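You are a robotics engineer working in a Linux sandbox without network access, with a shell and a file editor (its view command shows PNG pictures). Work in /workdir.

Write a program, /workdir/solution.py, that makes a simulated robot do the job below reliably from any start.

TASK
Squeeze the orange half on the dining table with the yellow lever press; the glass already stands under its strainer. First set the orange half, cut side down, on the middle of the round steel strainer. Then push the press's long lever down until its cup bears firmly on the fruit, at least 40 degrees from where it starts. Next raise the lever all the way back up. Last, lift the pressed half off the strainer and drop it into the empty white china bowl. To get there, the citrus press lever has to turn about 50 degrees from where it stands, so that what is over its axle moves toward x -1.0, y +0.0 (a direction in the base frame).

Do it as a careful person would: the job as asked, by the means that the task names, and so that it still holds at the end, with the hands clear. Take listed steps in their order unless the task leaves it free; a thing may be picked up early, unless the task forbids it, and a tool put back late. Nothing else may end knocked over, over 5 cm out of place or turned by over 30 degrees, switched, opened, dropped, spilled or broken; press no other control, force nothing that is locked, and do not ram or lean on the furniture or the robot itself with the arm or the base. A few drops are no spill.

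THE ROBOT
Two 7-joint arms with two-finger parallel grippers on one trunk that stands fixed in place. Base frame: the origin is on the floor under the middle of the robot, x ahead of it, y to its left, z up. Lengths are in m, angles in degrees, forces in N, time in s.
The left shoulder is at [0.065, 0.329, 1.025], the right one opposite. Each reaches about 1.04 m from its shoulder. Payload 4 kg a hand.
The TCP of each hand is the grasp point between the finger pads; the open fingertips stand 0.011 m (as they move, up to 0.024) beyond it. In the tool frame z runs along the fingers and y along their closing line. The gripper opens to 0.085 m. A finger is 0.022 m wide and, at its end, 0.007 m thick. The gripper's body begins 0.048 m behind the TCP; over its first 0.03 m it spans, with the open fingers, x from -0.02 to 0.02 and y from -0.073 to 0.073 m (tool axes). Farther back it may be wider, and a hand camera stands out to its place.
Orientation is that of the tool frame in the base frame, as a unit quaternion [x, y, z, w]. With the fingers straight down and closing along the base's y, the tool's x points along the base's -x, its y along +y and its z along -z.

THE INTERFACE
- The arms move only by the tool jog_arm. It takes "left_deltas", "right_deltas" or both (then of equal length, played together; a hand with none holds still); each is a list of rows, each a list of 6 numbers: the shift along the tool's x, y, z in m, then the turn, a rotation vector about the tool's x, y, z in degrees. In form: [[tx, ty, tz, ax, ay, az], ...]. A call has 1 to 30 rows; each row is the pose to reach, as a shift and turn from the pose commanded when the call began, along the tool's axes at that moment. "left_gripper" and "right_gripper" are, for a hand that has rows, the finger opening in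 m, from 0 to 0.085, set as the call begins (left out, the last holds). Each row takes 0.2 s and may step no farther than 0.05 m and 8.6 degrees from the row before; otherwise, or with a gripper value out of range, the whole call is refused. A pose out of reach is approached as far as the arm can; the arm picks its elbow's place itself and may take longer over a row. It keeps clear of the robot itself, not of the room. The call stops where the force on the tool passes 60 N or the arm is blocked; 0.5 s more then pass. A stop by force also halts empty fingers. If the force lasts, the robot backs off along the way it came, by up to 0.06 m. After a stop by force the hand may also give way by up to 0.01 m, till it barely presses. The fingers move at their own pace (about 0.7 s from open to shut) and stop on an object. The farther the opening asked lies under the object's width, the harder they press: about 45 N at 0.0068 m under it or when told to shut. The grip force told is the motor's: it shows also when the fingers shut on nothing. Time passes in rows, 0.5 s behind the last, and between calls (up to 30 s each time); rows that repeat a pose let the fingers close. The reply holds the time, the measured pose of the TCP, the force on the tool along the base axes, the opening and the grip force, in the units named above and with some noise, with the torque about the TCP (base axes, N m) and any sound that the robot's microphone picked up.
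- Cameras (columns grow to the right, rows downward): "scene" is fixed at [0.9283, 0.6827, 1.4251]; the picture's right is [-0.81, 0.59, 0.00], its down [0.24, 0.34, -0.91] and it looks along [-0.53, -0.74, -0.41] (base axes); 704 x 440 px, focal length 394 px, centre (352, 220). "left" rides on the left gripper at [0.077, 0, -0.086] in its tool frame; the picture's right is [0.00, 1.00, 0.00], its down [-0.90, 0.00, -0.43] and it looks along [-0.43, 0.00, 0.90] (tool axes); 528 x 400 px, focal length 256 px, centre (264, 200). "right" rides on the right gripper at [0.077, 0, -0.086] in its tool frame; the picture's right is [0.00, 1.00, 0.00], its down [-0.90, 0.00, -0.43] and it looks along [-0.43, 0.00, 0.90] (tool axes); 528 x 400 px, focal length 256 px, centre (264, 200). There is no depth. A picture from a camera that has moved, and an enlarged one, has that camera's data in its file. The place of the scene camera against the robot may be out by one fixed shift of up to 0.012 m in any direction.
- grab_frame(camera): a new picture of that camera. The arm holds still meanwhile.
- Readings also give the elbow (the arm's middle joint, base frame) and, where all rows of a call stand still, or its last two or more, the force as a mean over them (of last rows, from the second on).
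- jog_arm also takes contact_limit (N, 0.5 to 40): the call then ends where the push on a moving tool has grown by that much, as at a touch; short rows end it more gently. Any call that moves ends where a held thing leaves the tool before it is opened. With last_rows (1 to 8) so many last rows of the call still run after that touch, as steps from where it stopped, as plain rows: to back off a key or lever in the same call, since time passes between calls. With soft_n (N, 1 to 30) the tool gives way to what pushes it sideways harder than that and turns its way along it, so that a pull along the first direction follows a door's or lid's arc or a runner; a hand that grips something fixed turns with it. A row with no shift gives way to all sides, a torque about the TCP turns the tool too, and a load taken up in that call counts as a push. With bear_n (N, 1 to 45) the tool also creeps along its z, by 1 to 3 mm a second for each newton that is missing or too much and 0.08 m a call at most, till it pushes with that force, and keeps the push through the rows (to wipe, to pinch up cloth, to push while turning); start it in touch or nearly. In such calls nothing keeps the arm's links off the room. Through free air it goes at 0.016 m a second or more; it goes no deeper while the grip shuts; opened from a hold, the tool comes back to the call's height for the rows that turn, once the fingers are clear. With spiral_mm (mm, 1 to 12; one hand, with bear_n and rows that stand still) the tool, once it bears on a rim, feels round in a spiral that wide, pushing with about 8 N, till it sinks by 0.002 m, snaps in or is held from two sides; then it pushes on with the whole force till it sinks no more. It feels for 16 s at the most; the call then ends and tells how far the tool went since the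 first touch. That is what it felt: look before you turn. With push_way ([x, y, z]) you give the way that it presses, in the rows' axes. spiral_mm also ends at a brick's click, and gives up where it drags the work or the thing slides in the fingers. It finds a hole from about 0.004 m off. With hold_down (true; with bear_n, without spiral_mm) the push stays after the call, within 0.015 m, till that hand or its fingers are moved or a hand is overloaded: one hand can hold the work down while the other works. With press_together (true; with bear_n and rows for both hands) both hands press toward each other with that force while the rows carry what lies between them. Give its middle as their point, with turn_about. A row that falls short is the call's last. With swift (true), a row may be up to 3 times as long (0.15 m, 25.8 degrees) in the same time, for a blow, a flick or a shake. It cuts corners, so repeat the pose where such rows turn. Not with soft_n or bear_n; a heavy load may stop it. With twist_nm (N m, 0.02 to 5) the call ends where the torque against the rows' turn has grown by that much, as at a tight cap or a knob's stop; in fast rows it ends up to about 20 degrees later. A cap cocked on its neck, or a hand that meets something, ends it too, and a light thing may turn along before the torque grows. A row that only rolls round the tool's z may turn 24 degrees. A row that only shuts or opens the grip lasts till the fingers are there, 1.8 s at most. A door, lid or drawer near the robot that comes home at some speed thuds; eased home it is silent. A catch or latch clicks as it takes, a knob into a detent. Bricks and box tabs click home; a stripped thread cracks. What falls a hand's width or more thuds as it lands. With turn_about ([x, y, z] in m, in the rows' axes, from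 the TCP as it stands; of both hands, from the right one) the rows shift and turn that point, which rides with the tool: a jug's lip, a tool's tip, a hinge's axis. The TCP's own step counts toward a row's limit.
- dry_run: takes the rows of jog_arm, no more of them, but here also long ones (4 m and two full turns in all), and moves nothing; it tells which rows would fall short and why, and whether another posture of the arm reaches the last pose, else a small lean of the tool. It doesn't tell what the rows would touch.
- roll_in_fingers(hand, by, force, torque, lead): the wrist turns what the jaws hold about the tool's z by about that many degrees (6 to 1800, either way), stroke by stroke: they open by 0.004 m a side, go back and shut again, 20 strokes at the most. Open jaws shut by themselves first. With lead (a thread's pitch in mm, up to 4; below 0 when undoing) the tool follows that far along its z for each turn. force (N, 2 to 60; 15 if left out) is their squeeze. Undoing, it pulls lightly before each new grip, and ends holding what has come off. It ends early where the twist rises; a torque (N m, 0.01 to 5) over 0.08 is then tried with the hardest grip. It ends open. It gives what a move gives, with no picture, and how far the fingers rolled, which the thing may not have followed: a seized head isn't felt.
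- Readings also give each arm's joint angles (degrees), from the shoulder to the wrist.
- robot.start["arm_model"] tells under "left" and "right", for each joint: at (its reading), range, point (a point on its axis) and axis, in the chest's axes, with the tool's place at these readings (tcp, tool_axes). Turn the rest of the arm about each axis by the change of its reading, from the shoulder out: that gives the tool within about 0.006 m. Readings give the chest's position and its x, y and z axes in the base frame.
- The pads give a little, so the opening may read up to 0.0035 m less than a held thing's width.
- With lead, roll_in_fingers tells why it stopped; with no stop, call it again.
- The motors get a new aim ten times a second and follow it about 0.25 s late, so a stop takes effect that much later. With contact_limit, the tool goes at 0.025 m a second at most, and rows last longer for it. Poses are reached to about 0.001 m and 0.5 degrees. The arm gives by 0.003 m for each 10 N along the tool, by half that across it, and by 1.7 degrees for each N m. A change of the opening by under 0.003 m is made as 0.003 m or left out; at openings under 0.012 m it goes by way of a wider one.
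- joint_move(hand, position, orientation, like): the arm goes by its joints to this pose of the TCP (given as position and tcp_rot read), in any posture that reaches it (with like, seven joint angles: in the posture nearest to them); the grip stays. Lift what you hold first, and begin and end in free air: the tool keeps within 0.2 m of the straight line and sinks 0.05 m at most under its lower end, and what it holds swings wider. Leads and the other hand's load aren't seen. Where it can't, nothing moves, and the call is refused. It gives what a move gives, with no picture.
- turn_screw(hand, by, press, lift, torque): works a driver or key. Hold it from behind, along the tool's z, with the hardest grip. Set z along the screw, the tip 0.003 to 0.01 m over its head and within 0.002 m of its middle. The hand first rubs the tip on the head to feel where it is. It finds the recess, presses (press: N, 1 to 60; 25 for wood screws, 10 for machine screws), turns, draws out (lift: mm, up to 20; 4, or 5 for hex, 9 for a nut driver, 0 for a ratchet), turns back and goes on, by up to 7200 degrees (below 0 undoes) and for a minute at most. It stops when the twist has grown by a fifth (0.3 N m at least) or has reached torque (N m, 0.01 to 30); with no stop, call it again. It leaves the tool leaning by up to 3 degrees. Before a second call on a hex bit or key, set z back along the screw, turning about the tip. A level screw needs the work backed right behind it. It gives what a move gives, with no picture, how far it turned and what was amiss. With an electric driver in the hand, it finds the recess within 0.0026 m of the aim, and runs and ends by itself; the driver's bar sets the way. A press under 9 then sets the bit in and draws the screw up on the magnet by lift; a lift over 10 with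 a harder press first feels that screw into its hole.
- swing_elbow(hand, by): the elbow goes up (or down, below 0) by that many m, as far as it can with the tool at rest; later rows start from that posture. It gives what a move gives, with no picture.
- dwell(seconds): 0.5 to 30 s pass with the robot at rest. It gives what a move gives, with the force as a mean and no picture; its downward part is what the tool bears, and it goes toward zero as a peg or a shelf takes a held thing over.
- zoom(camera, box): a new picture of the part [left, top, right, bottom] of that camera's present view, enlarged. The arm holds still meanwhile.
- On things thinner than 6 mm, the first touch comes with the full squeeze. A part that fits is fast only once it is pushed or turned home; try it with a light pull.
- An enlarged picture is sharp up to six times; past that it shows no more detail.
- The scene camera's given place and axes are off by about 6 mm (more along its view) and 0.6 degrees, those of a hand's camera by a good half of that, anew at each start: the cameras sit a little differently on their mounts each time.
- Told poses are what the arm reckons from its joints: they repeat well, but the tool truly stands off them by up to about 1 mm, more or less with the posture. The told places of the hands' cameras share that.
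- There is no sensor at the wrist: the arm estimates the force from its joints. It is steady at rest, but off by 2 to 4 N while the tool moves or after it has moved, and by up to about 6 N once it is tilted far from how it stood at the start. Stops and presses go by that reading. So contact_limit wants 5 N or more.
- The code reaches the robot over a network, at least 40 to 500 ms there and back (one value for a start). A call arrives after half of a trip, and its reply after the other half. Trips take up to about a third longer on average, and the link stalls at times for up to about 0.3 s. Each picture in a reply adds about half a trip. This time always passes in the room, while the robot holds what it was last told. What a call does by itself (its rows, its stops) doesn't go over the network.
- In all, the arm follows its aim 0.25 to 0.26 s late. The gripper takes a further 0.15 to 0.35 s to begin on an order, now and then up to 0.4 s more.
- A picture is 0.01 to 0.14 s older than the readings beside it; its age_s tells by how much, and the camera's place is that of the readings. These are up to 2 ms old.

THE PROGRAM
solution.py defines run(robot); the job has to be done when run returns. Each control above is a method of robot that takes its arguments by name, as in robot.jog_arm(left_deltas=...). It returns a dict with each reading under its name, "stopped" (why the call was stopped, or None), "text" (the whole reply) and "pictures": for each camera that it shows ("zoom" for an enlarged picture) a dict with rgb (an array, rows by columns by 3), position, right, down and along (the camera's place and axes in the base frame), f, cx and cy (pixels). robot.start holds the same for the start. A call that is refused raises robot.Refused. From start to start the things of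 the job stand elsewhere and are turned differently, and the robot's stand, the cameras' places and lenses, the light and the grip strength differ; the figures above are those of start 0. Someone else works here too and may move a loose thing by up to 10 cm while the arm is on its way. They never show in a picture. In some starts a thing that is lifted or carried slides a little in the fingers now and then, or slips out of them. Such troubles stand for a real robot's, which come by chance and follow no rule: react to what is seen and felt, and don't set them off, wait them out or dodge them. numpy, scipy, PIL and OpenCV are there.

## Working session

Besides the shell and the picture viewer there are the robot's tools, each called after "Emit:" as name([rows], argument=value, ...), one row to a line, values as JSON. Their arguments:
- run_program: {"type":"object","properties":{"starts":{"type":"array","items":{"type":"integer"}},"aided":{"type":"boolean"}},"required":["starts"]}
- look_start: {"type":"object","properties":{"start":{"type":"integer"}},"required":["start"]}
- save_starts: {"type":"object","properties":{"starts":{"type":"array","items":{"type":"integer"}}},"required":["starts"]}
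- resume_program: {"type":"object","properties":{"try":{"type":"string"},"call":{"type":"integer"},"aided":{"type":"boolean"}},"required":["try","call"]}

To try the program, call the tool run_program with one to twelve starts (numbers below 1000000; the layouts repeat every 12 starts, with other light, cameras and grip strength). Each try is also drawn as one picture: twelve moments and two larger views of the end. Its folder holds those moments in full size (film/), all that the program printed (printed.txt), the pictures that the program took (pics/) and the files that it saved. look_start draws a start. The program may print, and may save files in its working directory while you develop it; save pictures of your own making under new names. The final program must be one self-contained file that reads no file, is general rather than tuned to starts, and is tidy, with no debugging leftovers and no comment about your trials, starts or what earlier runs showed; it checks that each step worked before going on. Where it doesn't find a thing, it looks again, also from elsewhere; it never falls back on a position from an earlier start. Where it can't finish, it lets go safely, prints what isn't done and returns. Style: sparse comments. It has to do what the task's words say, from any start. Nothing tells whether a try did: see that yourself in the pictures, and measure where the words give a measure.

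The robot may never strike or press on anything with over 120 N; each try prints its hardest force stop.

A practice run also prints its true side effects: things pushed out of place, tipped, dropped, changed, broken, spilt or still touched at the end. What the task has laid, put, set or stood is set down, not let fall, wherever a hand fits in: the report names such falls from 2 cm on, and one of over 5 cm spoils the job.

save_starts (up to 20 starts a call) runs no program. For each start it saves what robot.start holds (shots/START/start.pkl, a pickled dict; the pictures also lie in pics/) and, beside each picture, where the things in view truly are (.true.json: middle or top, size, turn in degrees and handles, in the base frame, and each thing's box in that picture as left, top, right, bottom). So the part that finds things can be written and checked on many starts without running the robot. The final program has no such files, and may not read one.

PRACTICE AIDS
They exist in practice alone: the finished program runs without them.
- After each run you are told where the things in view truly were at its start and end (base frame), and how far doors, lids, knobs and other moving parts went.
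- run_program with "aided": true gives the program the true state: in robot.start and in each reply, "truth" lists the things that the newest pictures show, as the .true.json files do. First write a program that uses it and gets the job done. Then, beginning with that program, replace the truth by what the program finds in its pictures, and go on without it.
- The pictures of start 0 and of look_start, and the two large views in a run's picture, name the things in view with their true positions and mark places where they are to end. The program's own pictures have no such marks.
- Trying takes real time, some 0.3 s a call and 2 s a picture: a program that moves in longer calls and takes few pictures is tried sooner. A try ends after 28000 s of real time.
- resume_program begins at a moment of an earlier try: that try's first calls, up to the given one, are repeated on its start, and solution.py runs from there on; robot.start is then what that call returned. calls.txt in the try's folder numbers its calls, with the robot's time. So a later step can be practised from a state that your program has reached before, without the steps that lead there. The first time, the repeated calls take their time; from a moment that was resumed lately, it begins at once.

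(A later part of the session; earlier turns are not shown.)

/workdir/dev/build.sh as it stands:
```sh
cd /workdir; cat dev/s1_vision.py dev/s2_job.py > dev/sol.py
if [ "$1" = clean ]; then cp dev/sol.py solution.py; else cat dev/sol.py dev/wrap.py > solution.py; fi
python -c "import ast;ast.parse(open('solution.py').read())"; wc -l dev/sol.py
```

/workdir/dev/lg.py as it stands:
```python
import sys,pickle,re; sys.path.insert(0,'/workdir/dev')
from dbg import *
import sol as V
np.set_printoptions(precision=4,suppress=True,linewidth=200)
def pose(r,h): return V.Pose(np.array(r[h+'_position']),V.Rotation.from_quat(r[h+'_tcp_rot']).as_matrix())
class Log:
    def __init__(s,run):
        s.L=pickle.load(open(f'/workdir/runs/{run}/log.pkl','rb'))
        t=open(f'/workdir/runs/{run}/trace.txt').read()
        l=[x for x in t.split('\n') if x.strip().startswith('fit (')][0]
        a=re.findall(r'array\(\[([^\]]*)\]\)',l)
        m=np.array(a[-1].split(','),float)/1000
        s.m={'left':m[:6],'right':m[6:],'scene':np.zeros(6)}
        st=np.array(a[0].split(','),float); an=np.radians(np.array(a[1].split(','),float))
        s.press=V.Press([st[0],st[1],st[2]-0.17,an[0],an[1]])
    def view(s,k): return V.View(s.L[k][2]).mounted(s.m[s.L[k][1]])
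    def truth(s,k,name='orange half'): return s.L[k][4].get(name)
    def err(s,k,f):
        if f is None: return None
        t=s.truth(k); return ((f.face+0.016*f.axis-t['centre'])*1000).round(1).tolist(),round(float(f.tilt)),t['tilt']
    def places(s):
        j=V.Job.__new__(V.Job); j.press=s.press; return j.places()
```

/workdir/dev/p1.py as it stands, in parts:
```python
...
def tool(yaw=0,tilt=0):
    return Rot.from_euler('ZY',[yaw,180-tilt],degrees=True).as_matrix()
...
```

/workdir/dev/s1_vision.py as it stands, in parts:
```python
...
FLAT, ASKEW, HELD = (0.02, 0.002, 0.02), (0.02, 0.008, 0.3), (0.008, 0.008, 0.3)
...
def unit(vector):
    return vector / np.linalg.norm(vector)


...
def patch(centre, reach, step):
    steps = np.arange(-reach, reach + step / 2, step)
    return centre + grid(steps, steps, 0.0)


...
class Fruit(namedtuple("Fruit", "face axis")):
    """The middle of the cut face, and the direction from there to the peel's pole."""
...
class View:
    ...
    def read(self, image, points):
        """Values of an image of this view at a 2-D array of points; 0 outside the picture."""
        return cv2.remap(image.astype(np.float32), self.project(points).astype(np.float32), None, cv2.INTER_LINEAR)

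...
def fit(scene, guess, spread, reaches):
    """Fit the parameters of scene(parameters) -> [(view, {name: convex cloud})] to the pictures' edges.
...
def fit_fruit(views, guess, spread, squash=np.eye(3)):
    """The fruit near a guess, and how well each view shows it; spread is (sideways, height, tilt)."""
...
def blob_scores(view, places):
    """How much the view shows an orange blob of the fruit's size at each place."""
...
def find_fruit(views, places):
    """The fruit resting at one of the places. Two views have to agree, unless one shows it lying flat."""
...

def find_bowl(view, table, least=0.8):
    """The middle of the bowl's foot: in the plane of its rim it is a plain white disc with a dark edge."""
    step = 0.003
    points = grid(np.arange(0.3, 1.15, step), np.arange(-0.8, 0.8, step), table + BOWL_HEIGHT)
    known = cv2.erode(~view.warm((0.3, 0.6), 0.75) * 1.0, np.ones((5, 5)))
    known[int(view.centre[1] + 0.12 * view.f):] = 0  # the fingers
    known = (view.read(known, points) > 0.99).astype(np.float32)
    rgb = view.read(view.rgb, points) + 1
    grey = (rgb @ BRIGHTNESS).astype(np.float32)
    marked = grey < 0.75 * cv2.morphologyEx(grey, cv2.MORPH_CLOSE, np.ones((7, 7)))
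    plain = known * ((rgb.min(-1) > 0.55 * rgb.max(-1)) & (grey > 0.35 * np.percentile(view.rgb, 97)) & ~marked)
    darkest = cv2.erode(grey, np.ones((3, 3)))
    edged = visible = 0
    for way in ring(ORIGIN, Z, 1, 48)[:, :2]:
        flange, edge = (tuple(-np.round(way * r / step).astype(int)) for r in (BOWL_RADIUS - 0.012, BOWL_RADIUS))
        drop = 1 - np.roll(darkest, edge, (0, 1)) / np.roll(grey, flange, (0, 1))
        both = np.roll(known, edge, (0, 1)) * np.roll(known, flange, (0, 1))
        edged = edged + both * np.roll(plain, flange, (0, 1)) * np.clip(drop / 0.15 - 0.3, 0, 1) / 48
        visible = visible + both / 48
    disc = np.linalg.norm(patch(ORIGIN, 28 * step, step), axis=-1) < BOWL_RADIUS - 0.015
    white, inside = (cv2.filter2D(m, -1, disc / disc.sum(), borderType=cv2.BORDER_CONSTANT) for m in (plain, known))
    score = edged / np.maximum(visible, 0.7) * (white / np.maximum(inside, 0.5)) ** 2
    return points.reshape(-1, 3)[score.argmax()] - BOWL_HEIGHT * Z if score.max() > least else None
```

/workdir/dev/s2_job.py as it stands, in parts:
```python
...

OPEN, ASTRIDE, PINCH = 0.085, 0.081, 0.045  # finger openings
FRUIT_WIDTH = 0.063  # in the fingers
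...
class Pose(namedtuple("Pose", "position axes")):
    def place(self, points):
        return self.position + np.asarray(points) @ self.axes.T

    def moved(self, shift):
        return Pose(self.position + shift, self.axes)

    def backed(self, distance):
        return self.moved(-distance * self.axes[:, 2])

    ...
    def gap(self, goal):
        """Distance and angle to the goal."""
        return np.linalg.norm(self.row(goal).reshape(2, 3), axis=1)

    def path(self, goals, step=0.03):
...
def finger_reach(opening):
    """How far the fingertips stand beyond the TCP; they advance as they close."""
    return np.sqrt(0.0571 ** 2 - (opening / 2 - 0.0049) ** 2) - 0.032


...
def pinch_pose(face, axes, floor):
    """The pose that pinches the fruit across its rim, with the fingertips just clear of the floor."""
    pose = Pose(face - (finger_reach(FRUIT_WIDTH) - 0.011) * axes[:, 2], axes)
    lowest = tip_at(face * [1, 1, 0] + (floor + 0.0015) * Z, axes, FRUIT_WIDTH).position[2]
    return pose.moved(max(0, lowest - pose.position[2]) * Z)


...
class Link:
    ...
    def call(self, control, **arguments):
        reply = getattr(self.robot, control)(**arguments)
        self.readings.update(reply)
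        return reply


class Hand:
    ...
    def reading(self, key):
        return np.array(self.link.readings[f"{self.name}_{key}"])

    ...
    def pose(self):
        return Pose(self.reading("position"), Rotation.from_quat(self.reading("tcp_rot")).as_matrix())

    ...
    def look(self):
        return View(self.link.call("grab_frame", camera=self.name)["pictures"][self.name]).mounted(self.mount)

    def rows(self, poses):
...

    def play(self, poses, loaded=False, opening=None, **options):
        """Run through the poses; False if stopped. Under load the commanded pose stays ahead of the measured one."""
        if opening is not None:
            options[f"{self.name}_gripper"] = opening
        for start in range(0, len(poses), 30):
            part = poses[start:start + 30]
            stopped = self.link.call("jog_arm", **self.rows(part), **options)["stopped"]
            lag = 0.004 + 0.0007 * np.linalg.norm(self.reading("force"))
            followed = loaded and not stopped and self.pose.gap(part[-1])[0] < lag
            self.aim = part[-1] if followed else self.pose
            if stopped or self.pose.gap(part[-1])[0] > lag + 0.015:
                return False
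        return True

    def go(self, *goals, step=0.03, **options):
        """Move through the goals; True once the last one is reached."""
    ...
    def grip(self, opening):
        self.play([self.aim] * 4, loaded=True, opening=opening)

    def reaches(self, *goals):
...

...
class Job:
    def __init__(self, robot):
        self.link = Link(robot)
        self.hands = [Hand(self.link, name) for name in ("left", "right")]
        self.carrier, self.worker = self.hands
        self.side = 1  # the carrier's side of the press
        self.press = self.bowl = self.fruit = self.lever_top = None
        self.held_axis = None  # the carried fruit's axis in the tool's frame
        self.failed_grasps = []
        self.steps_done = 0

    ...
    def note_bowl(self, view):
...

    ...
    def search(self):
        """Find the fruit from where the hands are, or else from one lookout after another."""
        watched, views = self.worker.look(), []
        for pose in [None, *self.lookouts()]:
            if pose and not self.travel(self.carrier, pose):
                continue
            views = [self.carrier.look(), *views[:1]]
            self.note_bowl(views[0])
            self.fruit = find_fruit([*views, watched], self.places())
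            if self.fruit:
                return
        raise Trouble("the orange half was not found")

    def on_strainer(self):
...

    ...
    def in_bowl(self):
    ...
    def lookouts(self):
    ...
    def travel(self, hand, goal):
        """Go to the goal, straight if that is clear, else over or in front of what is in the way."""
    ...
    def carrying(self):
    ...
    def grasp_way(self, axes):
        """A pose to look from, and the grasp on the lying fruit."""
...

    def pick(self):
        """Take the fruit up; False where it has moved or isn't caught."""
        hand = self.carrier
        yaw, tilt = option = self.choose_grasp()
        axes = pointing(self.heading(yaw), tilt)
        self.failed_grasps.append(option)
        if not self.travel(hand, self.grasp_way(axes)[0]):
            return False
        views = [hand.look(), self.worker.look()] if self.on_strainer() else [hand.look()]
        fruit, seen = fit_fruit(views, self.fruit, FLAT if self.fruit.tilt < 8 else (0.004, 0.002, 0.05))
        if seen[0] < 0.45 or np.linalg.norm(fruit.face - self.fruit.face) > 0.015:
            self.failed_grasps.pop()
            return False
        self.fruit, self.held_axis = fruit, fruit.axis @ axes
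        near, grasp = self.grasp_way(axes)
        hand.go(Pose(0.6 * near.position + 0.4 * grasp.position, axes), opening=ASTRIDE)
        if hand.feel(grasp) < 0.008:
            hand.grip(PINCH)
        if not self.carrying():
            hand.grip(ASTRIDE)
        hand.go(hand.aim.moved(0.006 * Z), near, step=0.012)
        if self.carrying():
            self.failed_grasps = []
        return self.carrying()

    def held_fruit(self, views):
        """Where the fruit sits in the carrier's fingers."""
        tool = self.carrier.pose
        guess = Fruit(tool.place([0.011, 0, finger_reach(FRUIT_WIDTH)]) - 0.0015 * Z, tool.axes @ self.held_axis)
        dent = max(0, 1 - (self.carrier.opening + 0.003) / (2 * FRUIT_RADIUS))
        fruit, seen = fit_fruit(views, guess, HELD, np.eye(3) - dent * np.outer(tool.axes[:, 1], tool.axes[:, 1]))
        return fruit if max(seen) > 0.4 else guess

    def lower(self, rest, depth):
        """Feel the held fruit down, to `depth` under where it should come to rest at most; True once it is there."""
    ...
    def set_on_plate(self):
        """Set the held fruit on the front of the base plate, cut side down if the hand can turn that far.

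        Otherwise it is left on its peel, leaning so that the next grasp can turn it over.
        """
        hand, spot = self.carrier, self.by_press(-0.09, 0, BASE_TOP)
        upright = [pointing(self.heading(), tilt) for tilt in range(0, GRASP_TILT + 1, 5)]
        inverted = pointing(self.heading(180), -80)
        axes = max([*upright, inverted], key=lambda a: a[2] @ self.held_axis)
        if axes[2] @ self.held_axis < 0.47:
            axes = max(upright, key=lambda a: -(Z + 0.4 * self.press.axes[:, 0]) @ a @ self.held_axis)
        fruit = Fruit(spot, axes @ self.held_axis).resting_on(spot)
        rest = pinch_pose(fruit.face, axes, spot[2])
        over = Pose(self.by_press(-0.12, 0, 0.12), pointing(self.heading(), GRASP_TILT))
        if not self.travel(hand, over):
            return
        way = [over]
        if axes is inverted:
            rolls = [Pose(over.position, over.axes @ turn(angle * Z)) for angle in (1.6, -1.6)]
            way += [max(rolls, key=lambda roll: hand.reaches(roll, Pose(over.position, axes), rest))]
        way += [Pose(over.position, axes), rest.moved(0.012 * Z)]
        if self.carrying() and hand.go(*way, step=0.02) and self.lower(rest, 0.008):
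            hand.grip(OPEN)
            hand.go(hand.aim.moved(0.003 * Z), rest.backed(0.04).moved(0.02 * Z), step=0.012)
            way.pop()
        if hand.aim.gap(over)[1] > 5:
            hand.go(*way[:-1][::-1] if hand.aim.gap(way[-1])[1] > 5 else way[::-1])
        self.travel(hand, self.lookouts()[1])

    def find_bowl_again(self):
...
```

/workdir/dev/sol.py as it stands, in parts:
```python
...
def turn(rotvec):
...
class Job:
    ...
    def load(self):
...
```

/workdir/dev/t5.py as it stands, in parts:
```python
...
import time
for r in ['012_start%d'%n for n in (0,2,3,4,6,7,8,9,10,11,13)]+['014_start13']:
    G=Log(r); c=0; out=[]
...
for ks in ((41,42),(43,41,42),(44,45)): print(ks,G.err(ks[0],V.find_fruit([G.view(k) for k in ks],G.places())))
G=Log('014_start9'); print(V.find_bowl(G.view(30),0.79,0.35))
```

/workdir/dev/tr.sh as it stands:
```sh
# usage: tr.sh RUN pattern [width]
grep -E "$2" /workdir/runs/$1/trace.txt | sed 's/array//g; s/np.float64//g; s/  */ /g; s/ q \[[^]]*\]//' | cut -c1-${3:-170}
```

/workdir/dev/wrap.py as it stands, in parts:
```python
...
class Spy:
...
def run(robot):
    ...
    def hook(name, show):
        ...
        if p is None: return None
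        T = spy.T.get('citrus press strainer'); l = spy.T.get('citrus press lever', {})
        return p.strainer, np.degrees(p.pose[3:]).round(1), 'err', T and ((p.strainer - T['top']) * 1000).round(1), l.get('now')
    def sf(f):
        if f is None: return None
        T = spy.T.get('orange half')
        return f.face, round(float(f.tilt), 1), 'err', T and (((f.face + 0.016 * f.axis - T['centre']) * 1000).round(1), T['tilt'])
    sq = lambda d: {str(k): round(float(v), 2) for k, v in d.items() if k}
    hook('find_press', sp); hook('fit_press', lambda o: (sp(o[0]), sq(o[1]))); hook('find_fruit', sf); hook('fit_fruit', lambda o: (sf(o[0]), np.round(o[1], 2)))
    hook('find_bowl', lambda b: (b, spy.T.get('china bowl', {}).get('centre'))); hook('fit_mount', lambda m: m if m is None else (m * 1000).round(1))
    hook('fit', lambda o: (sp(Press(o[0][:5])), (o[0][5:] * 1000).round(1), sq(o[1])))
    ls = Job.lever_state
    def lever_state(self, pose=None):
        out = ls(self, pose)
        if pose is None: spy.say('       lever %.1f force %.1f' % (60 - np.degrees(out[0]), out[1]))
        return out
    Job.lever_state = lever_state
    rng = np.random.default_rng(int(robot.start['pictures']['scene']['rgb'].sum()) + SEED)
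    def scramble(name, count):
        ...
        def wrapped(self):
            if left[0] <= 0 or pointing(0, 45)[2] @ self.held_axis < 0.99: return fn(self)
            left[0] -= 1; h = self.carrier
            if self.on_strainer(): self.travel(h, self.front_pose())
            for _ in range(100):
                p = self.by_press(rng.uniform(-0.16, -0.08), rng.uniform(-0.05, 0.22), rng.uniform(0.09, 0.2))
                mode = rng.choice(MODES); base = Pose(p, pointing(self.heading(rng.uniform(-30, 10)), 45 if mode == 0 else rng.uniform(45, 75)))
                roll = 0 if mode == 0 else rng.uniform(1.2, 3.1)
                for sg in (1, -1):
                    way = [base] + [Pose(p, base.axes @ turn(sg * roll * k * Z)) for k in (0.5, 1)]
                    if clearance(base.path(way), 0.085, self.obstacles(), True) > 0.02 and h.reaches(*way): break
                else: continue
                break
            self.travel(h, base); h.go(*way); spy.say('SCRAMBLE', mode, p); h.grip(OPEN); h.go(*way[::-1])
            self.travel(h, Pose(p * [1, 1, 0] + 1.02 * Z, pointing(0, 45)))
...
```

View /workdir/v/a.png

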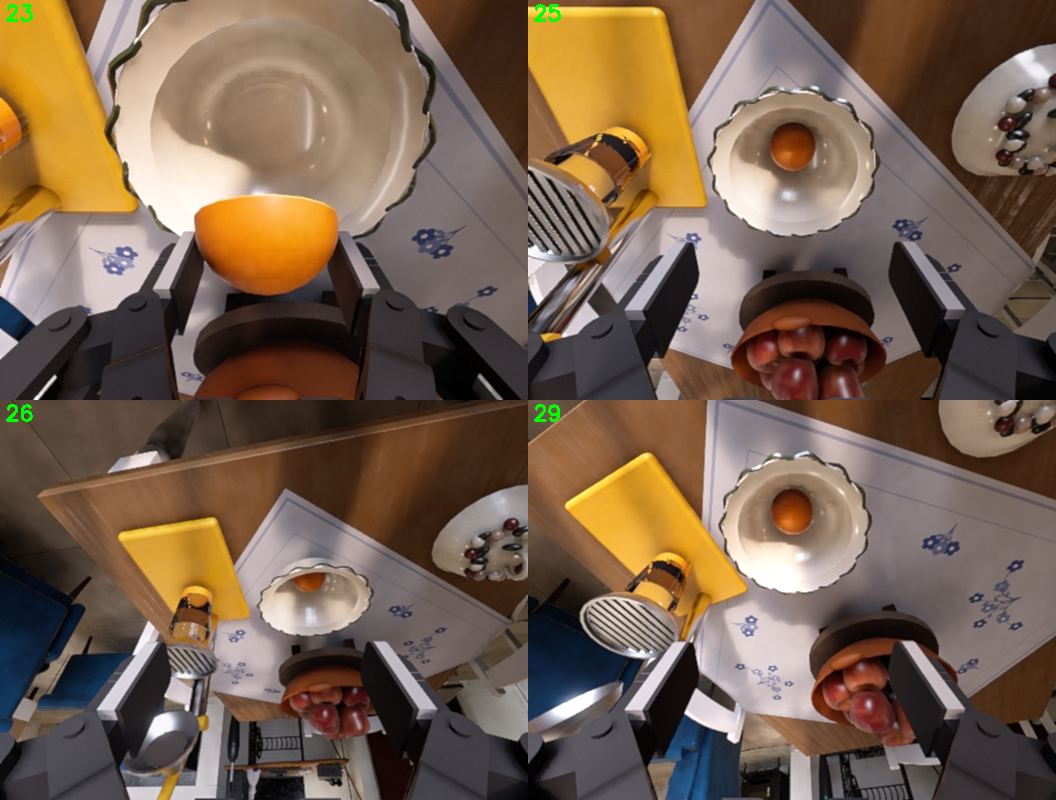

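```bash
cd /workdir/dev; python - <<'E'
import re
def sub(path, pairs):
    s=open(path).read()
    for a,b in pairs:
        assert s.count(a)==1,(a,s.count(a))
        s=s.replace(a,b)
    open(path,'w').write(s)
sub('s1_vision.py',[('''def find_bowl(view, table, least=0.8):''','''def find_in_bowl(view, bowl):
    """The fruit in the bowl, seen from above; too little of its outline shows there for a fit."""
    places = patch(bowl + 0.004 * Z, 0.044, 0.002).reshape(-1, 3)
    scores = blob_scores(view, places)
    if scores.max() < 20 or unit(view.eye - bowl)[2] < 0.8:
        return None
    return Fruit(places[scores > 0.85 * scores.max()].mean(0), Z)


def find_bowl(view, table, least=0.8):''')])
sub('s2_job.py',[
('OPEN, ASTRIDE, PINCH = 0.085, 0.081, 0.045  # finger openings','OPEN, ASTRIDE = 0.085, 0.081  # finger openings'),
('(finger_reach(FRUIT_WIDTH) - 0.011) * axes[:, 2]','(finger_reach(FRUIT_WIDTH) - 0.015) * axes[:, 2]'),
("self.held_axis = None  # the carried fruit's axis in the tool's frame","self.held = None  # the carried fruit in the tool's frame"),
('''            self.note_bowl(views[0])
            self.fruit = find_fruit([*views, watched], self.places())
''','''            self.fruit = (self.note_bowl(views[0]) and find_in_bowl(views[0], self.bowl)
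                          or find_fruit([*views, watched], self.places()))
'''),
('''        views = [hand.look(), self.worker.look()] if self.on_strainer() else [hand.look()]
        fruit, seen = fit_fruit(views, self.fruit, FLAT if self.fruit.tilt < 8 else (0.004, 0.002, 0.05))
        if seen[0] < 0.45 or np.linalg.norm(fruit.face - self.fruit.face) > 0.015:
            self.failed_grasps.pop()
            return False
        self.fruit, self.held_axis = fruit, fruit.axis @ axes
        near, grasp = self.grasp_way(axes)
''','''        if not self.confirm_fruit():
            self.failed_grasps.pop()
            return False
        near, grasp = self.grasp_way(axes)
        self.held = Fruit((self.fruit.face - grasp.position) @ axes, self.fruit.axis @ axes)
'''),
('            hand.grip(PINCH)\n','            self.pinch()\n'),
('''    def pick(self):
''','''    def confirm_fruit(self):
        """Measure the fruit from close by; False where it no longer lies where it was."""
        views = [hand.look() for hand in (self.carrier, self.worker)[:1 + self.on_strainer()]]
        if self.in_bowl():
            fruit = find_in_bowl(views[0], self.bowl)
        else:
            fruit, seen = fit_fruit(views, self.fruit, FLAT if self.fruit.tilt < 8 else (0.004, 0.002, 0.05))
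            fruit = fruit if seen[0] > 0.45 else None
        if fruit is None or np.linalg.norm(fruit.face - self.fruit.face) > 0.015:
            return False
        self.fruit = fruit
        return True

    def pinch(self):
        """Close on the fruit in steps, since the full grip can crush it."""
        firm = 22 if len(self.failed_grasps) < 3 else 26
        for opening in (0.059, 0.056, 0.053, 0.05):
            self.carrier.grip(opening)
            if self.carrier.reading("grasp_force") > firm:
                return

    def pick(self):
'''),
('guess = Fruit(tool.place([0.011, 0, finger_reach(FRUIT_WIDTH)]) - 0.0015 * Z, tool.axes @ self.held_axis)','guess = Fruit(tool.place(self.held.face), tool.axes @ self.held.axis)'),
])
for f in ('s2_job.py','wrap.py'):
    s=open(f).read().replace('self.held_axis','self.held.axis'); open(f,'w').write(s)
s=open('wrap.py').read().replace("hook('find_fruit', sf);","hook('find_fruit', sf); hook('find_in_bowl', sf);"); open('wrap.py','w').write(s)
E
sh build.sh; cat > t9.py <<'E'
from lg import *
for r in ['012_start%d'%n for n in (0,2,3,4,6,7,8,9,10,11,13)]+['014_start13','014_start9','015_start20','015_start21','015_start23','017_start22']:
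    G=Log(r); out=[]; empty=0
    for k,e in enumerate(G.L):
        if e[1]!='left' or k<3: continue
        b=G.truth(k,'china bowl'); t=G.truth(k)
        if b is None: continue
        b=np.array([*b['centre'][:2],0.79]); v=G.view(k)
        if V.unit(v.eye-b)[2]<0.8: continue
        s=V.blob_scores(v,V.patch(b+0.004*V.Z,0.044,0.002).reshape(-1,3)).max()
        if np.linalg.norm(np.array(t['centre'])-b)<0.05 and e[3]['left_gripper_width']>0.08: out.append((round(float(s)),G.err(k,V.find_in_bowl(v,b))))
        elif e[3]['left_gripper_width']>0.08: empty=max(empty,s)
    print(r,round(empty),*out[:2])
E
python t9.py
```

```text
1086 dev/sol.py
012_start0 0
012_start2 0 (60, ([-2.0, -0.2, 1.0], 0, 0))
012_start3 0 (58, ([0.0, 0.0, 0.0], 0, 0))
012_start4 0 (51, ([0.3, -0.1, 1.0], 0, 0))
012_start6 0 (59, ([-4.9, 0.1, 1.0], 0, 0))
012_start7 0
012_start8 0 (60, ([-2.5, -1.6, 1.0], 0, 0))
012_start9 0 (58, ([-0.9, -1.7, 1.0], 0, 0))
012_start10 0
012_start11 0 (55, ([-4.8, 0.3, 1.0], 0, 0))
012_start13 0
014_start13 0 (60, ([-3.7, 0.1, 1.0], 0, 0))
014_start9 0
015_start20 0
015_start21 0
015_start23 0
017_start22 0 (56, ([-0.3, -0.0, 0.0], 0, 0)) (56, ([0.9, 0.8, 0.0], 0, 0))
```

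Emit:
run_program(starts=[22,7,13], aided=true)

```text
start 22: the program ran to its end; ended at 150 s after 86 calls; force stops 0; side effects: none; picture: runs/020_start22/film.png
truly, at the start (base frame, m): orange half middle [0.509, 0.215, 0.806], turned 28.0 degrees; citrus press strainer top [0.68, -0.07, 0.96], turned -90.0 degrees; citrus press lever middle [0.691, -0.07, 1.131], turned to 0.5 degrees (shut 0.0, open 60.0); china bowl middle [0.697, 0.152, 0.829], turned -174.0 degrees; china lid middle [0.65, 0.46, 0.84], turned -180.0 degrees
truly, at the end (base frame, m): orange half middle [0.696, 0.152, 0.809], turned 15.0 degrees; citrus press strainer top [0.68, -0.07, 0.96], turned -90.0 degrees; citrus press lever middle [0.691, -0.07, 1.132], turned to 0.1 degrees (shut 0.0, open 60.0); china bowl middle [0.697, 0.152, 0.829], turned -174.0 degrees; juice glass middle [0.68, -0.07, 0.858], turned -180.0 degrees; citrus press middle [0.66, -0.07, 0.908], turned -90.0 degrees; peach middle [0.962, 0.168, 0.918], turned 85.0 degrees; peach middle [1.014, 0.155, 0.968], turned -85.0 degrees; peach middle [0.987, 0.238, 0.917], turned 72.0 degrees; china lid middle [0.65, 0.46, 0.84], turned -180.0 degrees; peach middle [1.013, 0.109, 0.915], turned -40.0 degrees; peach middle [1.038, 0.23, 0.976], turned 62.0 degrees; peach middle [1.036, 0.178, 0.901], turned -49.0 degrees; terracotta bowl middle [1.035, 0.18, 0.902], turned -168.0 degrees
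truly, parts that move: citrus press lever turns from 0 (shut) to 60 (open) degrees: 0.5 at the start, 0 to 60 on the way, 0.1 at the end

start 7: the program ran to its end; ended at 180 s after 85 calls; force stops 0; side effects: none; picture: runs/020_start7/film.png
truly, at the start (base frame, m): orange half middle [0.502, 0.104, 0.806], turned -121.0 degrees; citrus press strainer top [0.68, -0.12, 0.96], turned -90.0 degrees; citrus press lever middle [0.691, -0.12, 1.131], turned to 0.5 degrees (shut 0.0, open 60.0); china bowl middle [0.669, 0.184, 0.829], turned -178.0 degrees; china lid middle [0.65, 0.41, 0.84], turned -180.0 degrees
truly, at the end (base frame, m): orange half middle [0.666, 0.182, 0.809], turned -121.0 degrees; citrus press strainer top [0.68, -0.12, 0.96], turned -90.0 degrees; citrus press lever middle [0.691, -0.12, 1.132], turned to 0.1 degrees (shut 0.0, open 60.0); china bowl middle [0.669, 0.184, 0.829], turned -178.0 degrees; juice glass middle [0.68, -0.12, 0.858], turned -180.0 degrees; citrus press middle [0.66, -0.12, 0.908], turned -90.0 degrees; china lid middle [0.65, 0.41, 0.84], turned -180.0 degrees; peach middle [0.962, 0.118, 0.918], turned 85.0 degrees; peach middle [0.987, 0.188, 0.917], turned 72.0 degrees; peach middle [1.014, 0.105, 0.968], turned -85.0 degrees; peach middle [1.038, 0.18, 0.976], turned 62.0 degrees
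truly, parts that move: citrus press lever turns from 0 (shut) to 60 (open) degrees: 0.5 at the start, 0 to 60 on the way, 0.1 at the end

start 13: the program ran to its end; ended at 189 s after 86 calls; force stops 0; side effects: none; picture: runs/020_start13/film.png
truly, at the start (base frame, m): orange half middle [0.499, 0.177, 0.806], turned 140.0 degrees; citrus press strainer top [0.68, -0.07, 0.96], turned -90.0 degrees; citrus press lever middle [0.691, -0.07, 1.131], turned to 0.5 degrees (shut 0.0, open 60.0); china bowl middle [0.677, 0.255, 0.829], turned 93.0 degrees; china lid middle [0.65, 0.46, 0.84], turned -180.0 degrees
truly, at the end (base frame, m): orange half middle [0.668, 0.252, 0.809], turned 141.0 degrees; citrus press strainer top [0.68, -0.07, 0.96], turned -90.0 degrees; citrus press lever middle [0.691, -0.07, 1.132], turned to 0.2 degrees (shut 0.0, open 60.0); china bowl middle [0.677, 0.255, 0.829], turned 93.0 degrees; juice glass middle [0.68, -0.07, 0.858], turned -180.0 degrees; china lid middle [0.65, 0.46, 0.84], turned -180.0 degrees; citrus press middle [0.66, -0.07, 0.908], turned -90.0 degrees; peach middle [0.962, 0.168, 0.918], turned 85.0 degrees; peach middle [0.987, 0.238, 0.917], turned 72.0 degrees; peach middle [1.014, 0.155, 0.968], turned -85.0 degrees; peach middle [1.038, 0.23, 0.976], turned 62.0 degrees
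truly, parts that move: citrus press lever turns from 0 (shut) to 60 (open) degrees: 0.5 at the start, 0.1 to 60 on the way, 0.2 at the end
```

```bash
cd /workdir; for s in 22 7 13; do sh dev/tr.sh 020_start$s "pinch" 150 | awk '{printf "%s/%s ", $(NF-1), $NF}'; echo; done; sed -i 's/^DROPS, MODES, SEED = .*/DROPS, MODES, SEED = (2, 1), (0, 1, 1), 0/' dev/wrap.py; sh dev/build.sh
```

```text
0.0659/23.6 0.0649/21.8 0.064/24.5 
0.0647/23.9 0.0644/21.9 0.0635/37.1 
0.0651/19.4 0.0644/30.9 0.0651/18.9 0.0648/24.6 
1086 dev/sol.py
```

Emit:
run_program(starts=[0], aided=true)

```text
start 0: the program ran to its end; ended at 112 s after 56 calls; force stops 0; side effects: orange half is still touched; picture: runs/021_start0/film.png
truly, at the start (base frame, m): orange half middle [0.49, 0.046, 0.806], turned -8.0 degrees; citrus press strainer top [0.68, -0.17, 0.96], turned -90.0 degrees; citrus press lever middle [0.691, -0.17, 1.131], turned to 0.5 degrees (shut 0.0, open 60.0); china bowl middle [0.711, 0.047, 0.829], turned -169.0 degrees; china lid middle [0.65, 0.36, 0.84], turned -180.0 degrees; juice glass middle [0.68, -0.17, 0.858], turned 180.0 degrees
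truly, at the end (base frame, m): orange half middle [0.572, -0.155, 0.906], turned 153.0 degrees; citrus press strainer top [0.68, -0.17, 0.96], turned -90.0 degrees; citrus press lever middle [0.691, -0.17, 1.131], turned to 0.5 degrees (shut 0.0, open 60.0); china bowl middle [0.711, 0.047, 0.829], turned -169.0 degrees; juice glass middle [0.68, -0.17, 0.858], turned 180.0 degrees; citrus press middle [0.66, -0.17, 0.908], turned -90.0 degrees
truly, parts that move: citrus press lever turns from 0 (shut) to 60 (open) degrees: 0.5 at the start, 0.5 to 0.5 on the way, 0.5 at the end
Stopped: row 1 steps farther than a row can; nothing moved. Not done: set the orange half on the strainer; push the lever down; raise the lever; put the pressed half into the bowl.
```

```bash
cd /workdir; sh dev/tr.sh 021_start0 "." 175 | tail -42
```

```text
20 pic 7 right search<load
21 pic 8 left search<load
 find_bowl (([0.714, 0.046, 0.79 ]), [0.711, 0.047, 0.829]) 0.06s
 find_in_bowl None 0.01s
 find_fruit (([ 0.563, -0.186, 0.811]), 0.4, 'err', (([-1.1, 0.3, 0.9]), 0)) 0.85s
23 52.5 l travel<pick 6 [0.561, -0.1859, 0.884] F [1.4, 0.4, -1.5] w 0.0851 0.1 
24 pic 9 left confirm_fruit<pick
 fit_fruit ((([ 0.564, -0.186, 0.809]), 0.5, 'err', (([ 0.3, 0.4, -1.1]), 0)), ([0.78])) 0.01s
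25 54.3 l pick<load 2 [0.5619, -0.1853, 0.8625] F [1.3, -2.0, -0.7] w 0.0812 0.1 
26 56.6 l pick<load 8 [0.5619, -0.1863, 0.833] F [0.7, -1.8, -1.7] w 0.0812 0.0 
27 59.0 l pinch<pick 4 [0.5617, -0.1859, 0.8339] F [-0.3, -1.0, 0.8] w 0.0649 25.6 
28 60.9 l pick<load 6 [0.5621, -0.1854, 0.8833] F [0.9, -0.8, -1.6] w 0.0649 25.3 
29 dry left hand would fall short: row 3 (row 3: joint 7 at its end (1 is at the shoulder); short by 0.0 m and 44.0 d
31 62.8 l travel<wrapped 4 [0.5542, -0.2161, 0.9495] F [0.6, -0.1, -1.7] w 0.0649 24.9 
32 68.7 l wrapped<load 26 [0.5549, -0.2164, 0.949] F [-0.4, -1.2, -1.6] w 0.0649 24.5 
SCRAMBLE 1 [ 0.555 -0.217 0.949]
33 70.7 l wrapped<load 4 [0.5546, -0.2167, 0.9489] F [-0.6, -1.3, -0.9] w 0.0851 0.2 thud
34 76.6 l wrapped<load 26 [0.5547, -0.2172, 0.9488] F [1.2, -1.5, -1.7] w 0.0851 0.1 
35 78.1 l travel<wrapped 4 [0.5551, -0.2161, 1.02] F [0.5, -0.8, -2.3] w 0.0851 0.1 
36 pic 10 right search<load
37 pic 11 left search<load
 find_bowl (([0.711, 0.046, 0.79 ]), [0.711, 0.047, 0.829]) 0.06s
 find_in_bowl None 0.01s
 find_fruit None 0.88s
38 82.6 l travel<search 11 [0.4205, 0.0098, 1.1109] F [1.1, -0.3, 0.7] w 0.0851 0.1 
39 pic 12 left search<load
 find_bowl (([0.708, 0.049, 0.79 ]), [0.711, 0.047, 0.829]) 0.06s
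 find_in_bowl None 0.01s
 find_fruit (([ 0.554, -0.199, 0.839]), 156.9, 'err', (([-0.4, 0.1, -0.6]), 156)) 1.06s
41 87.7 l travel<pick 13 [0.5504, -0.2003, 0.8911] F [-1.2, -0.1, -0.3] w 0.0851 0.1 
42 pic 13 left confirm_fruit<pick
 fit_fruit ((([ 0.553, -0.2 , 0.84 ]), 154.9, 'err', (([-1.2, -1.3, 0.5]), 156)), ([0.58])) 0.01s
43 89.2 l pick<load 2 [0.5521, -0.2003, 0.8728] F [0.3, 0.1, -0.5] w 0.0812 0.1 
44 91.7 l pick<load 8 [0.5513, -0.2011, 0.8421] F [0.3, 0.2, -2.1] w 0.0812 0.0 
45 94.0 l pinch<pick 4 [0.5507, -0.2013, 0.8436] F [0.4, -0.3, 0.9] w 0.0651 28.0 
46 95.9 l pick<load 6 [0.551, -0.2013, 0.8929] F [0.8, -1.0, -2.1] w 0.0651 27.6 
47 97.9 l travel<set_on_plate 6 [0.5608, -0.1695, 0.9102] F [0.6, -1.2, -2.0] w 0.0651 27.1 
50 102.5 l set_on_plate<empty_hand 30 [0.5603, -0.1699, 0.9099] F [2.5, 0.4, -2.7] w 0.0651 26.1 
51 106.8 l travel<set_on_plate 17 [0.5609, -0.1703, 0.9106] F [0.5, -1.0, -1.3] w 0.0651 26.7 
52 dry left hand would fall short: row 2, 3 (row 2: joint 7 at its end (1 is at the shoulder); short by 0.0 m and 77.
53 dry left hand would fall short: row 2, 3 (row 2: joint 7 at its end (1 is at the shoulder); short by 0.0 m and 62.
54 111.5 l set_on_plate<let_go 30 [0.5606, -0.1694, 0.9104] F [1.8, -0.3, -3.1] w 0.0651 26.9 
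```

```bash
cd /workdir; grep -E "^(4[3-9]|5[0-9]) " runs/021_start0/trace.txt | sed 's/F \[.*\] w/w/' | cut -c1-200; python - <<'E'
import pickle
L=pickle.load(open('runs/021_start0/log.pkl','rb'))
print(L[-1][3]['left_tcp_rot'])
E
```

```text
43 89.2 l pick<load 2 [0.5521, -0.2003, 0.8728] w 0.0812 0.1 q [58, 75, -36, 29, 78, 93, 73]   
44 91.7 l pick<load 8 [0.5513, -0.2011, 0.8421] w 0.0812 0.0 q [57, 77, -37, 30, 80, 92, 71]   
45 94.0 l pinch<pick 4 [0.5507, -0.2013, 0.8436] w 0.0651 28.0 q [57, 77, -37, 30, 80, 92, 71]   
46 95.9 l pick<load 6 [0.551, -0.2013, 0.8929] w 0.0651 27.6 q [58, 74, -37, 28, 79, 95, 76]   
47 97.9 l travel<set_on_plate 6 [0.5608, -0.1695, 0.9102] w 0.0651 27.1 q [40, 56, -42, 75, 88, 69, 73]   
50 102.5 l set_on_plate<empty_hand 30 [0.5603, -0.1699, 0.9099] w 0.0651 26.1 q [44, 58, -40, 73, 91, 75, 175]   
51 106.8 l travel<set_on_plate 17 [0.5609, -0.1703, 0.9106] w 0.0651 26.7 q [40, 56, -43, 74, 87, 70, 74]   
52    dry left hand would fall short: row 2, 3 (row 2: joint 7 at its end (1 is at the shoulder); short by 0.0 m and 77.
53    dry left hand would fall short: row 2, 3 (row 2: joint 7 at its end (1 is at the shoulder); short by 0.0 m and 62.
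54 111.5 l set_on_plate<let_go 30 [0.5606, -0.1694, 0.9104] w 0.0651 26.9 q [44, 58, -39, 74, 91, 74, 175]   
[-0.235, 0.894, 0.1, 0.368]
```

View /workdir/runs/021_start0/film.png

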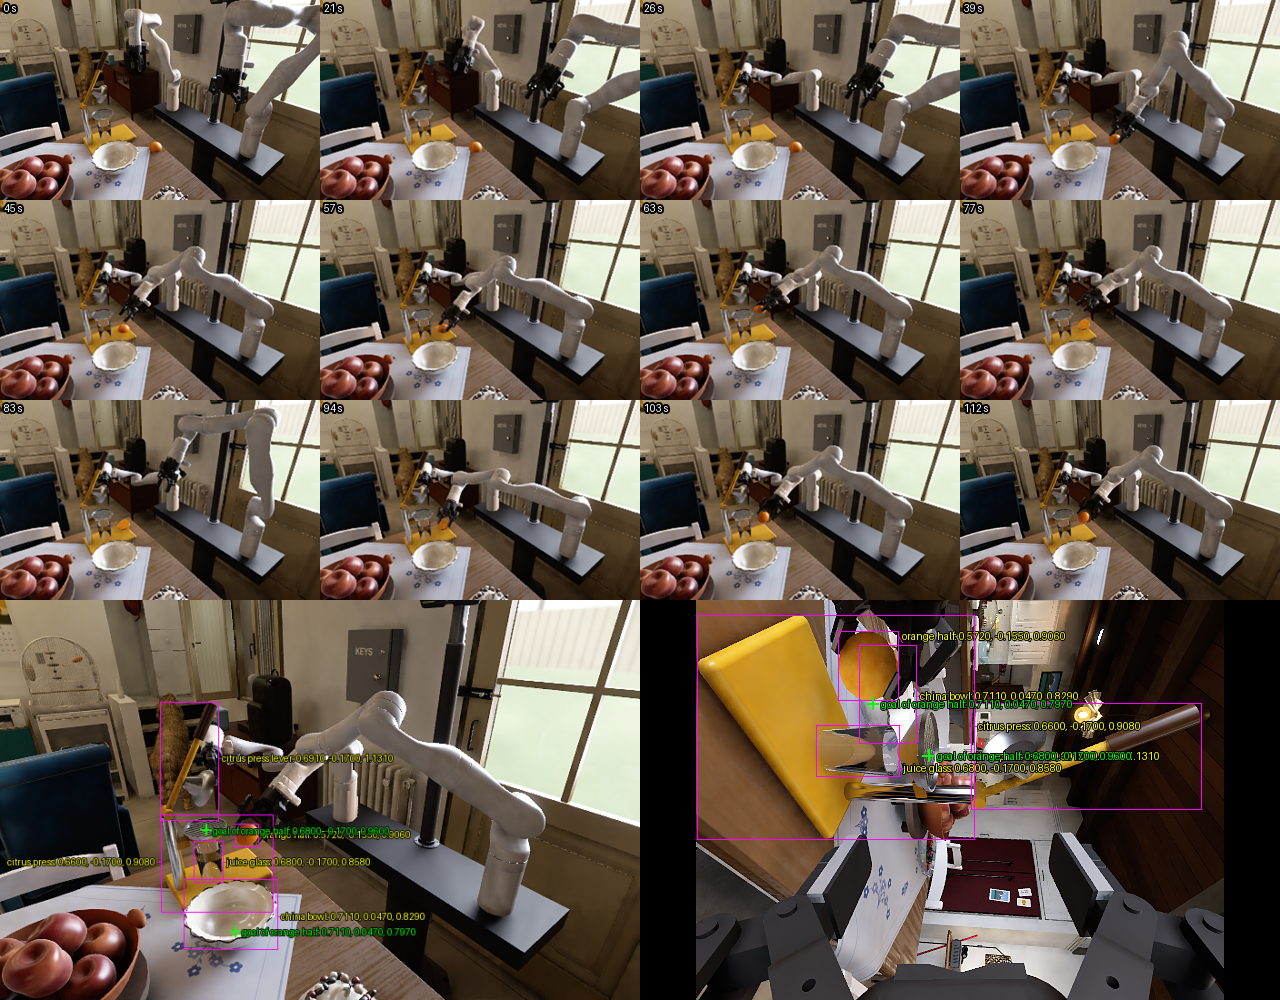

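```bash
cd /workdir/dev; cat > ed.py <<'E'
def sub(path, pairs):
    s=open(path).read()
    for a,b in pairs:
        assert s.count(a)==1,(a,s.count(a))
        s=s.replace(a,b)
    open(path,'w').write(s)
E
python - <<'E'
from ed import sub
sub('s2_job.py',[
('''        for start in range(0, len(poses), 30):
            part = poses[start:start + 30]
            stopped = self.link.call("jog_arm", **self.rows(part), **options)["stopped"]
            lag = 0.004 + 0.0007 * np.linalg.norm(self.reading("force"))
            followed = loaded and not stopped and self.pose.gap(part[-1])[0] < lag
            self.aim = part[-1] if followed else self.pose
            if stopped or self.pose.gap(part[-1])[0] > lag + 0.015:
                return False
        return True
''','''        while poses:
            poses = self.aim.path(poses[:1], 0.04) + poses[1:]
            part, poses = poses[:30], poses[30:]
            stopped = self.link.call("jog_arm", **self.rows(part), **options)["stopped"]
            distance, angle = self.pose.gap(part[-1])
            lag = 0.004 + 0.0007 * np.linalg.norm(self.reading("force"))
            self.aim = part[-1] if loaded and not stopped and distance < lag else self.pose
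            if stopped or distance > lag + 0.015 or angle > 15:
                return False
        return True
'''),
('''        firm = 22 if len(self.failed_grasps) < 3 else 26
        for opening in (0.059, 0.056, 0.053, 0.05):
            self.carrier.grip(opening)
            if self.carrier.reading("grasp_force") > firm:
                return
''','''        hand, limit, step = self.carrier, 32 if len(self.failed_grasps) < 3 else 37, 0.003
        for opening in 0.059 - step * np.arange(4):
            hand.grip(float(opening))
            if hand.reading("grasp_force") * (1 + step / max(hand.opening - opening, step)) > limit:
                return
'''),
('''        way = [over]
        if axes is inverted:
            rolls = [Pose(over.position, over.axes @ turn(angle * Z)) for angle in (1.6, -1.6)]
            way += [max(rolls, key=lambda roll: hand.reaches(roll, Pose(over.position, axes), rest))]
        way += [Pose(over.position, axes), rest.moved(0.012 * Z)]
        if self.carrying() and hand.go(*way, step=0.02) and self.lower(rest, 0.008):
            hand.grip(OPEN)
            hand.go(hand.aim.moved(0.003 * Z), rest.backed(0.04).moved(0.02 * Z), step=0.012)
            way.pop()
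        if hand.aim.gap(over)[1] > 5:
            hand.go(*way[:-1][::-1] if hand.aim.gap(way[-1])[1] > 5 else way[::-1])
        self.travel(hand, self.lookouts()[1])
''','''        roll = -np.sign(hand.reading("joint angles")[-1]) * np.pi / 2 * (axes is inverted)
        way = [Pose(over.position, over.axes @ turn(roll * Z)), Pose(over.position, axes)]
        if self.carrying() and hand.go(*way, rest.moved(0.012 * Z), step=0.02) and self.lower(rest, 0.008):
            hand.grip(OPEN)
            hand.go(hand.aim.moved(0.003 * Z), rest.backed(0.04).moved(0.02 * Z), step=0.012)
        hand.go(Pose(over.position, hand.aim.axes), way[0], over)
        self.travel(hand, self.lookouts()[1])
'''),
])
E
sh build.sh
```

```text
1082 dev/sol.py
```

Emit:
run_program(starts=[0], aided=true)

```text
start 0: the program ran to its end; ended at 297 s after 154 calls; force stops 0; side effects: none; picture: runs/022_start0/film.png
truly, at the start (base frame, m): orange half middle [0.49, 0.046, 0.806], turned -8.0 degrees; citrus press strainer top [0.68, -0.17, 0.96], turned -90.0 degrees; citrus press lever middle [0.691, -0.17, 1.131], turned to 0.5 degrees (shut 0.0, open 60.0); china bowl middle [0.711, 0.047, 0.829], turned -169.0 degrees; china lid middle [0.65, 0.36, 0.84], turned -180.0 degrees; juice glass middle [0.68, -0.17, 0.858], turned 180.0 degrees
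truly, at the end (base frame, m): orange half middle [0.698, 0.043, 0.808], turned -171.0 degrees; citrus press strainer top [0.68, -0.17, 0.96], turned -90.0 degrees; citrus press lever middle [0.691, -0.17, 1.132], turned to 0.2 degrees (shut 0.0, open 60.0); china bowl middle [0.711, 0.047, 0.829], turned -169.0 degrees; juice glass middle [0.68, -0.17, 0.858], turned -180.0 degrees; citrus press middle [0.66, -0.17, 0.908], turned -90.0 degrees; peach middle [0.962, 0.068, 0.918], turned 85.0 degrees; peach middle [1.014, 0.055, 0.968], turned -85.0 degrees; peach middle [0.987, 0.138, 0.917], turned 72.0 degrees; peach middle [1.013, 0.009, 0.915], turned -40.0 degrees; china lid middle [0.65, 0.36, 0.84], turned -180.0 degrees; peach middle [1.038, 0.13, 0.976], turned 62.0 degrees; peach middle [1.036, 0.078, 0.901], turned -49.0 degrees; terracotta bowl middle [1.035, 0.08, 0.902], turned -168.0 degrees
truly, parts that move: citrus press lever turns from 0 (shut) to 60 (open) degrees: 0.5 at the start, 0.2 to 60 on the way, 0.2 at the end
```

```bash
cd /workdir; cat > dev/story.py <<'E'
import sys,re
for run in sys.argv[1:]:
    out=[]; last=None
    for l in open(f'/workdir/runs/{run}/trace.txt'):
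        l=re.sub(r'array|np.float64','',l); l=re.sub(r'\s+',' ',l).strip()
        m=re.match(r"(find_fruit|find_in_bowl) \(\(\[(.*?)\]\), ([\d.]+), 'err', (.*)\) [\d.]+s",l)
        if m:
            p=[float(x) for x in m[2].split(',')]; e=re.findall(r'-?[\d.]+',m[4])
            out.append('see(%.3f %.3f %.3f t%.0f%s)'%(*p,float(m[3]),(' e%.0f t%s'%(max(abs(float(x)) for x in e[:3]),e[3]) if e else ''))); continue
        if l.startswith('find_fruit None'): out.append('none'); continue
        if l.startswith('SCRAMBLE'): out.append('DROP'+l[9]); continue
        if ' dry ' in l: out.append('short'); continue
        m=re.match(r"(\d+) ([\d.]+) ([lr]) (\S+) .* w ([\d.]+) ([\d.]+) q \[.*?\](.*)",l)
        if m:
            f=m[4].split('<'); tag=f[0]
            if tag=='pinch':
                if last=='pinch': out.pop()
                out.append('pinch#%s:%.0fN'%(m[1],float(m[6])))
            elif tag!=last and tag in('set_on_plate','set_on_strainer','set_in_bowl','steady_press','release_press','let_go','find_bowl_again') and not (out and out[-1].startswith(tag)): out.append(tag+'#'+m[1])
            if 'left the tool' in m[7]: out.append('LOST#'+m[1])
            if 'passed' in m[7] or 'blocked' in m[7]: out.append('FORCE#'+m[1])
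            if 'thud' in m[7]: out.append('thud')
            last=tag
    s=' '.join(out); s=re.sub(r'(short )+','short ',s)
    print(run+':',s)
E
python dev/story.py 022_start0
```

```text
022_start0: see(0.489 0.045 0.788 t0 e2 t0) pinch#12:28N DROP0 none see(0.562 -0.185 0.810 t0 e0 t0) pinch#29:25N short DROP1 thud none see(0.566 -0.203 0.839 t156 e0 t156) pinch#47:28N set_on_plate#50 none see(0.588 -0.177 0.810 t0 e0 t0) pinch#66:25N set_on_strainer#71 see(0.681 -0.170 0.960 t1 e0 t0) steady_press#84 release_press#108 see(0.681 -0.170 0.958 t2 e2 t0) pinch#126:25N DROP1 none see(0.569 -0.054 0.820 t156 e2 t157) pinch#144:28N set_in_bowl#148 see(0.700 0.043 0.794 t0 e2 t166)
```

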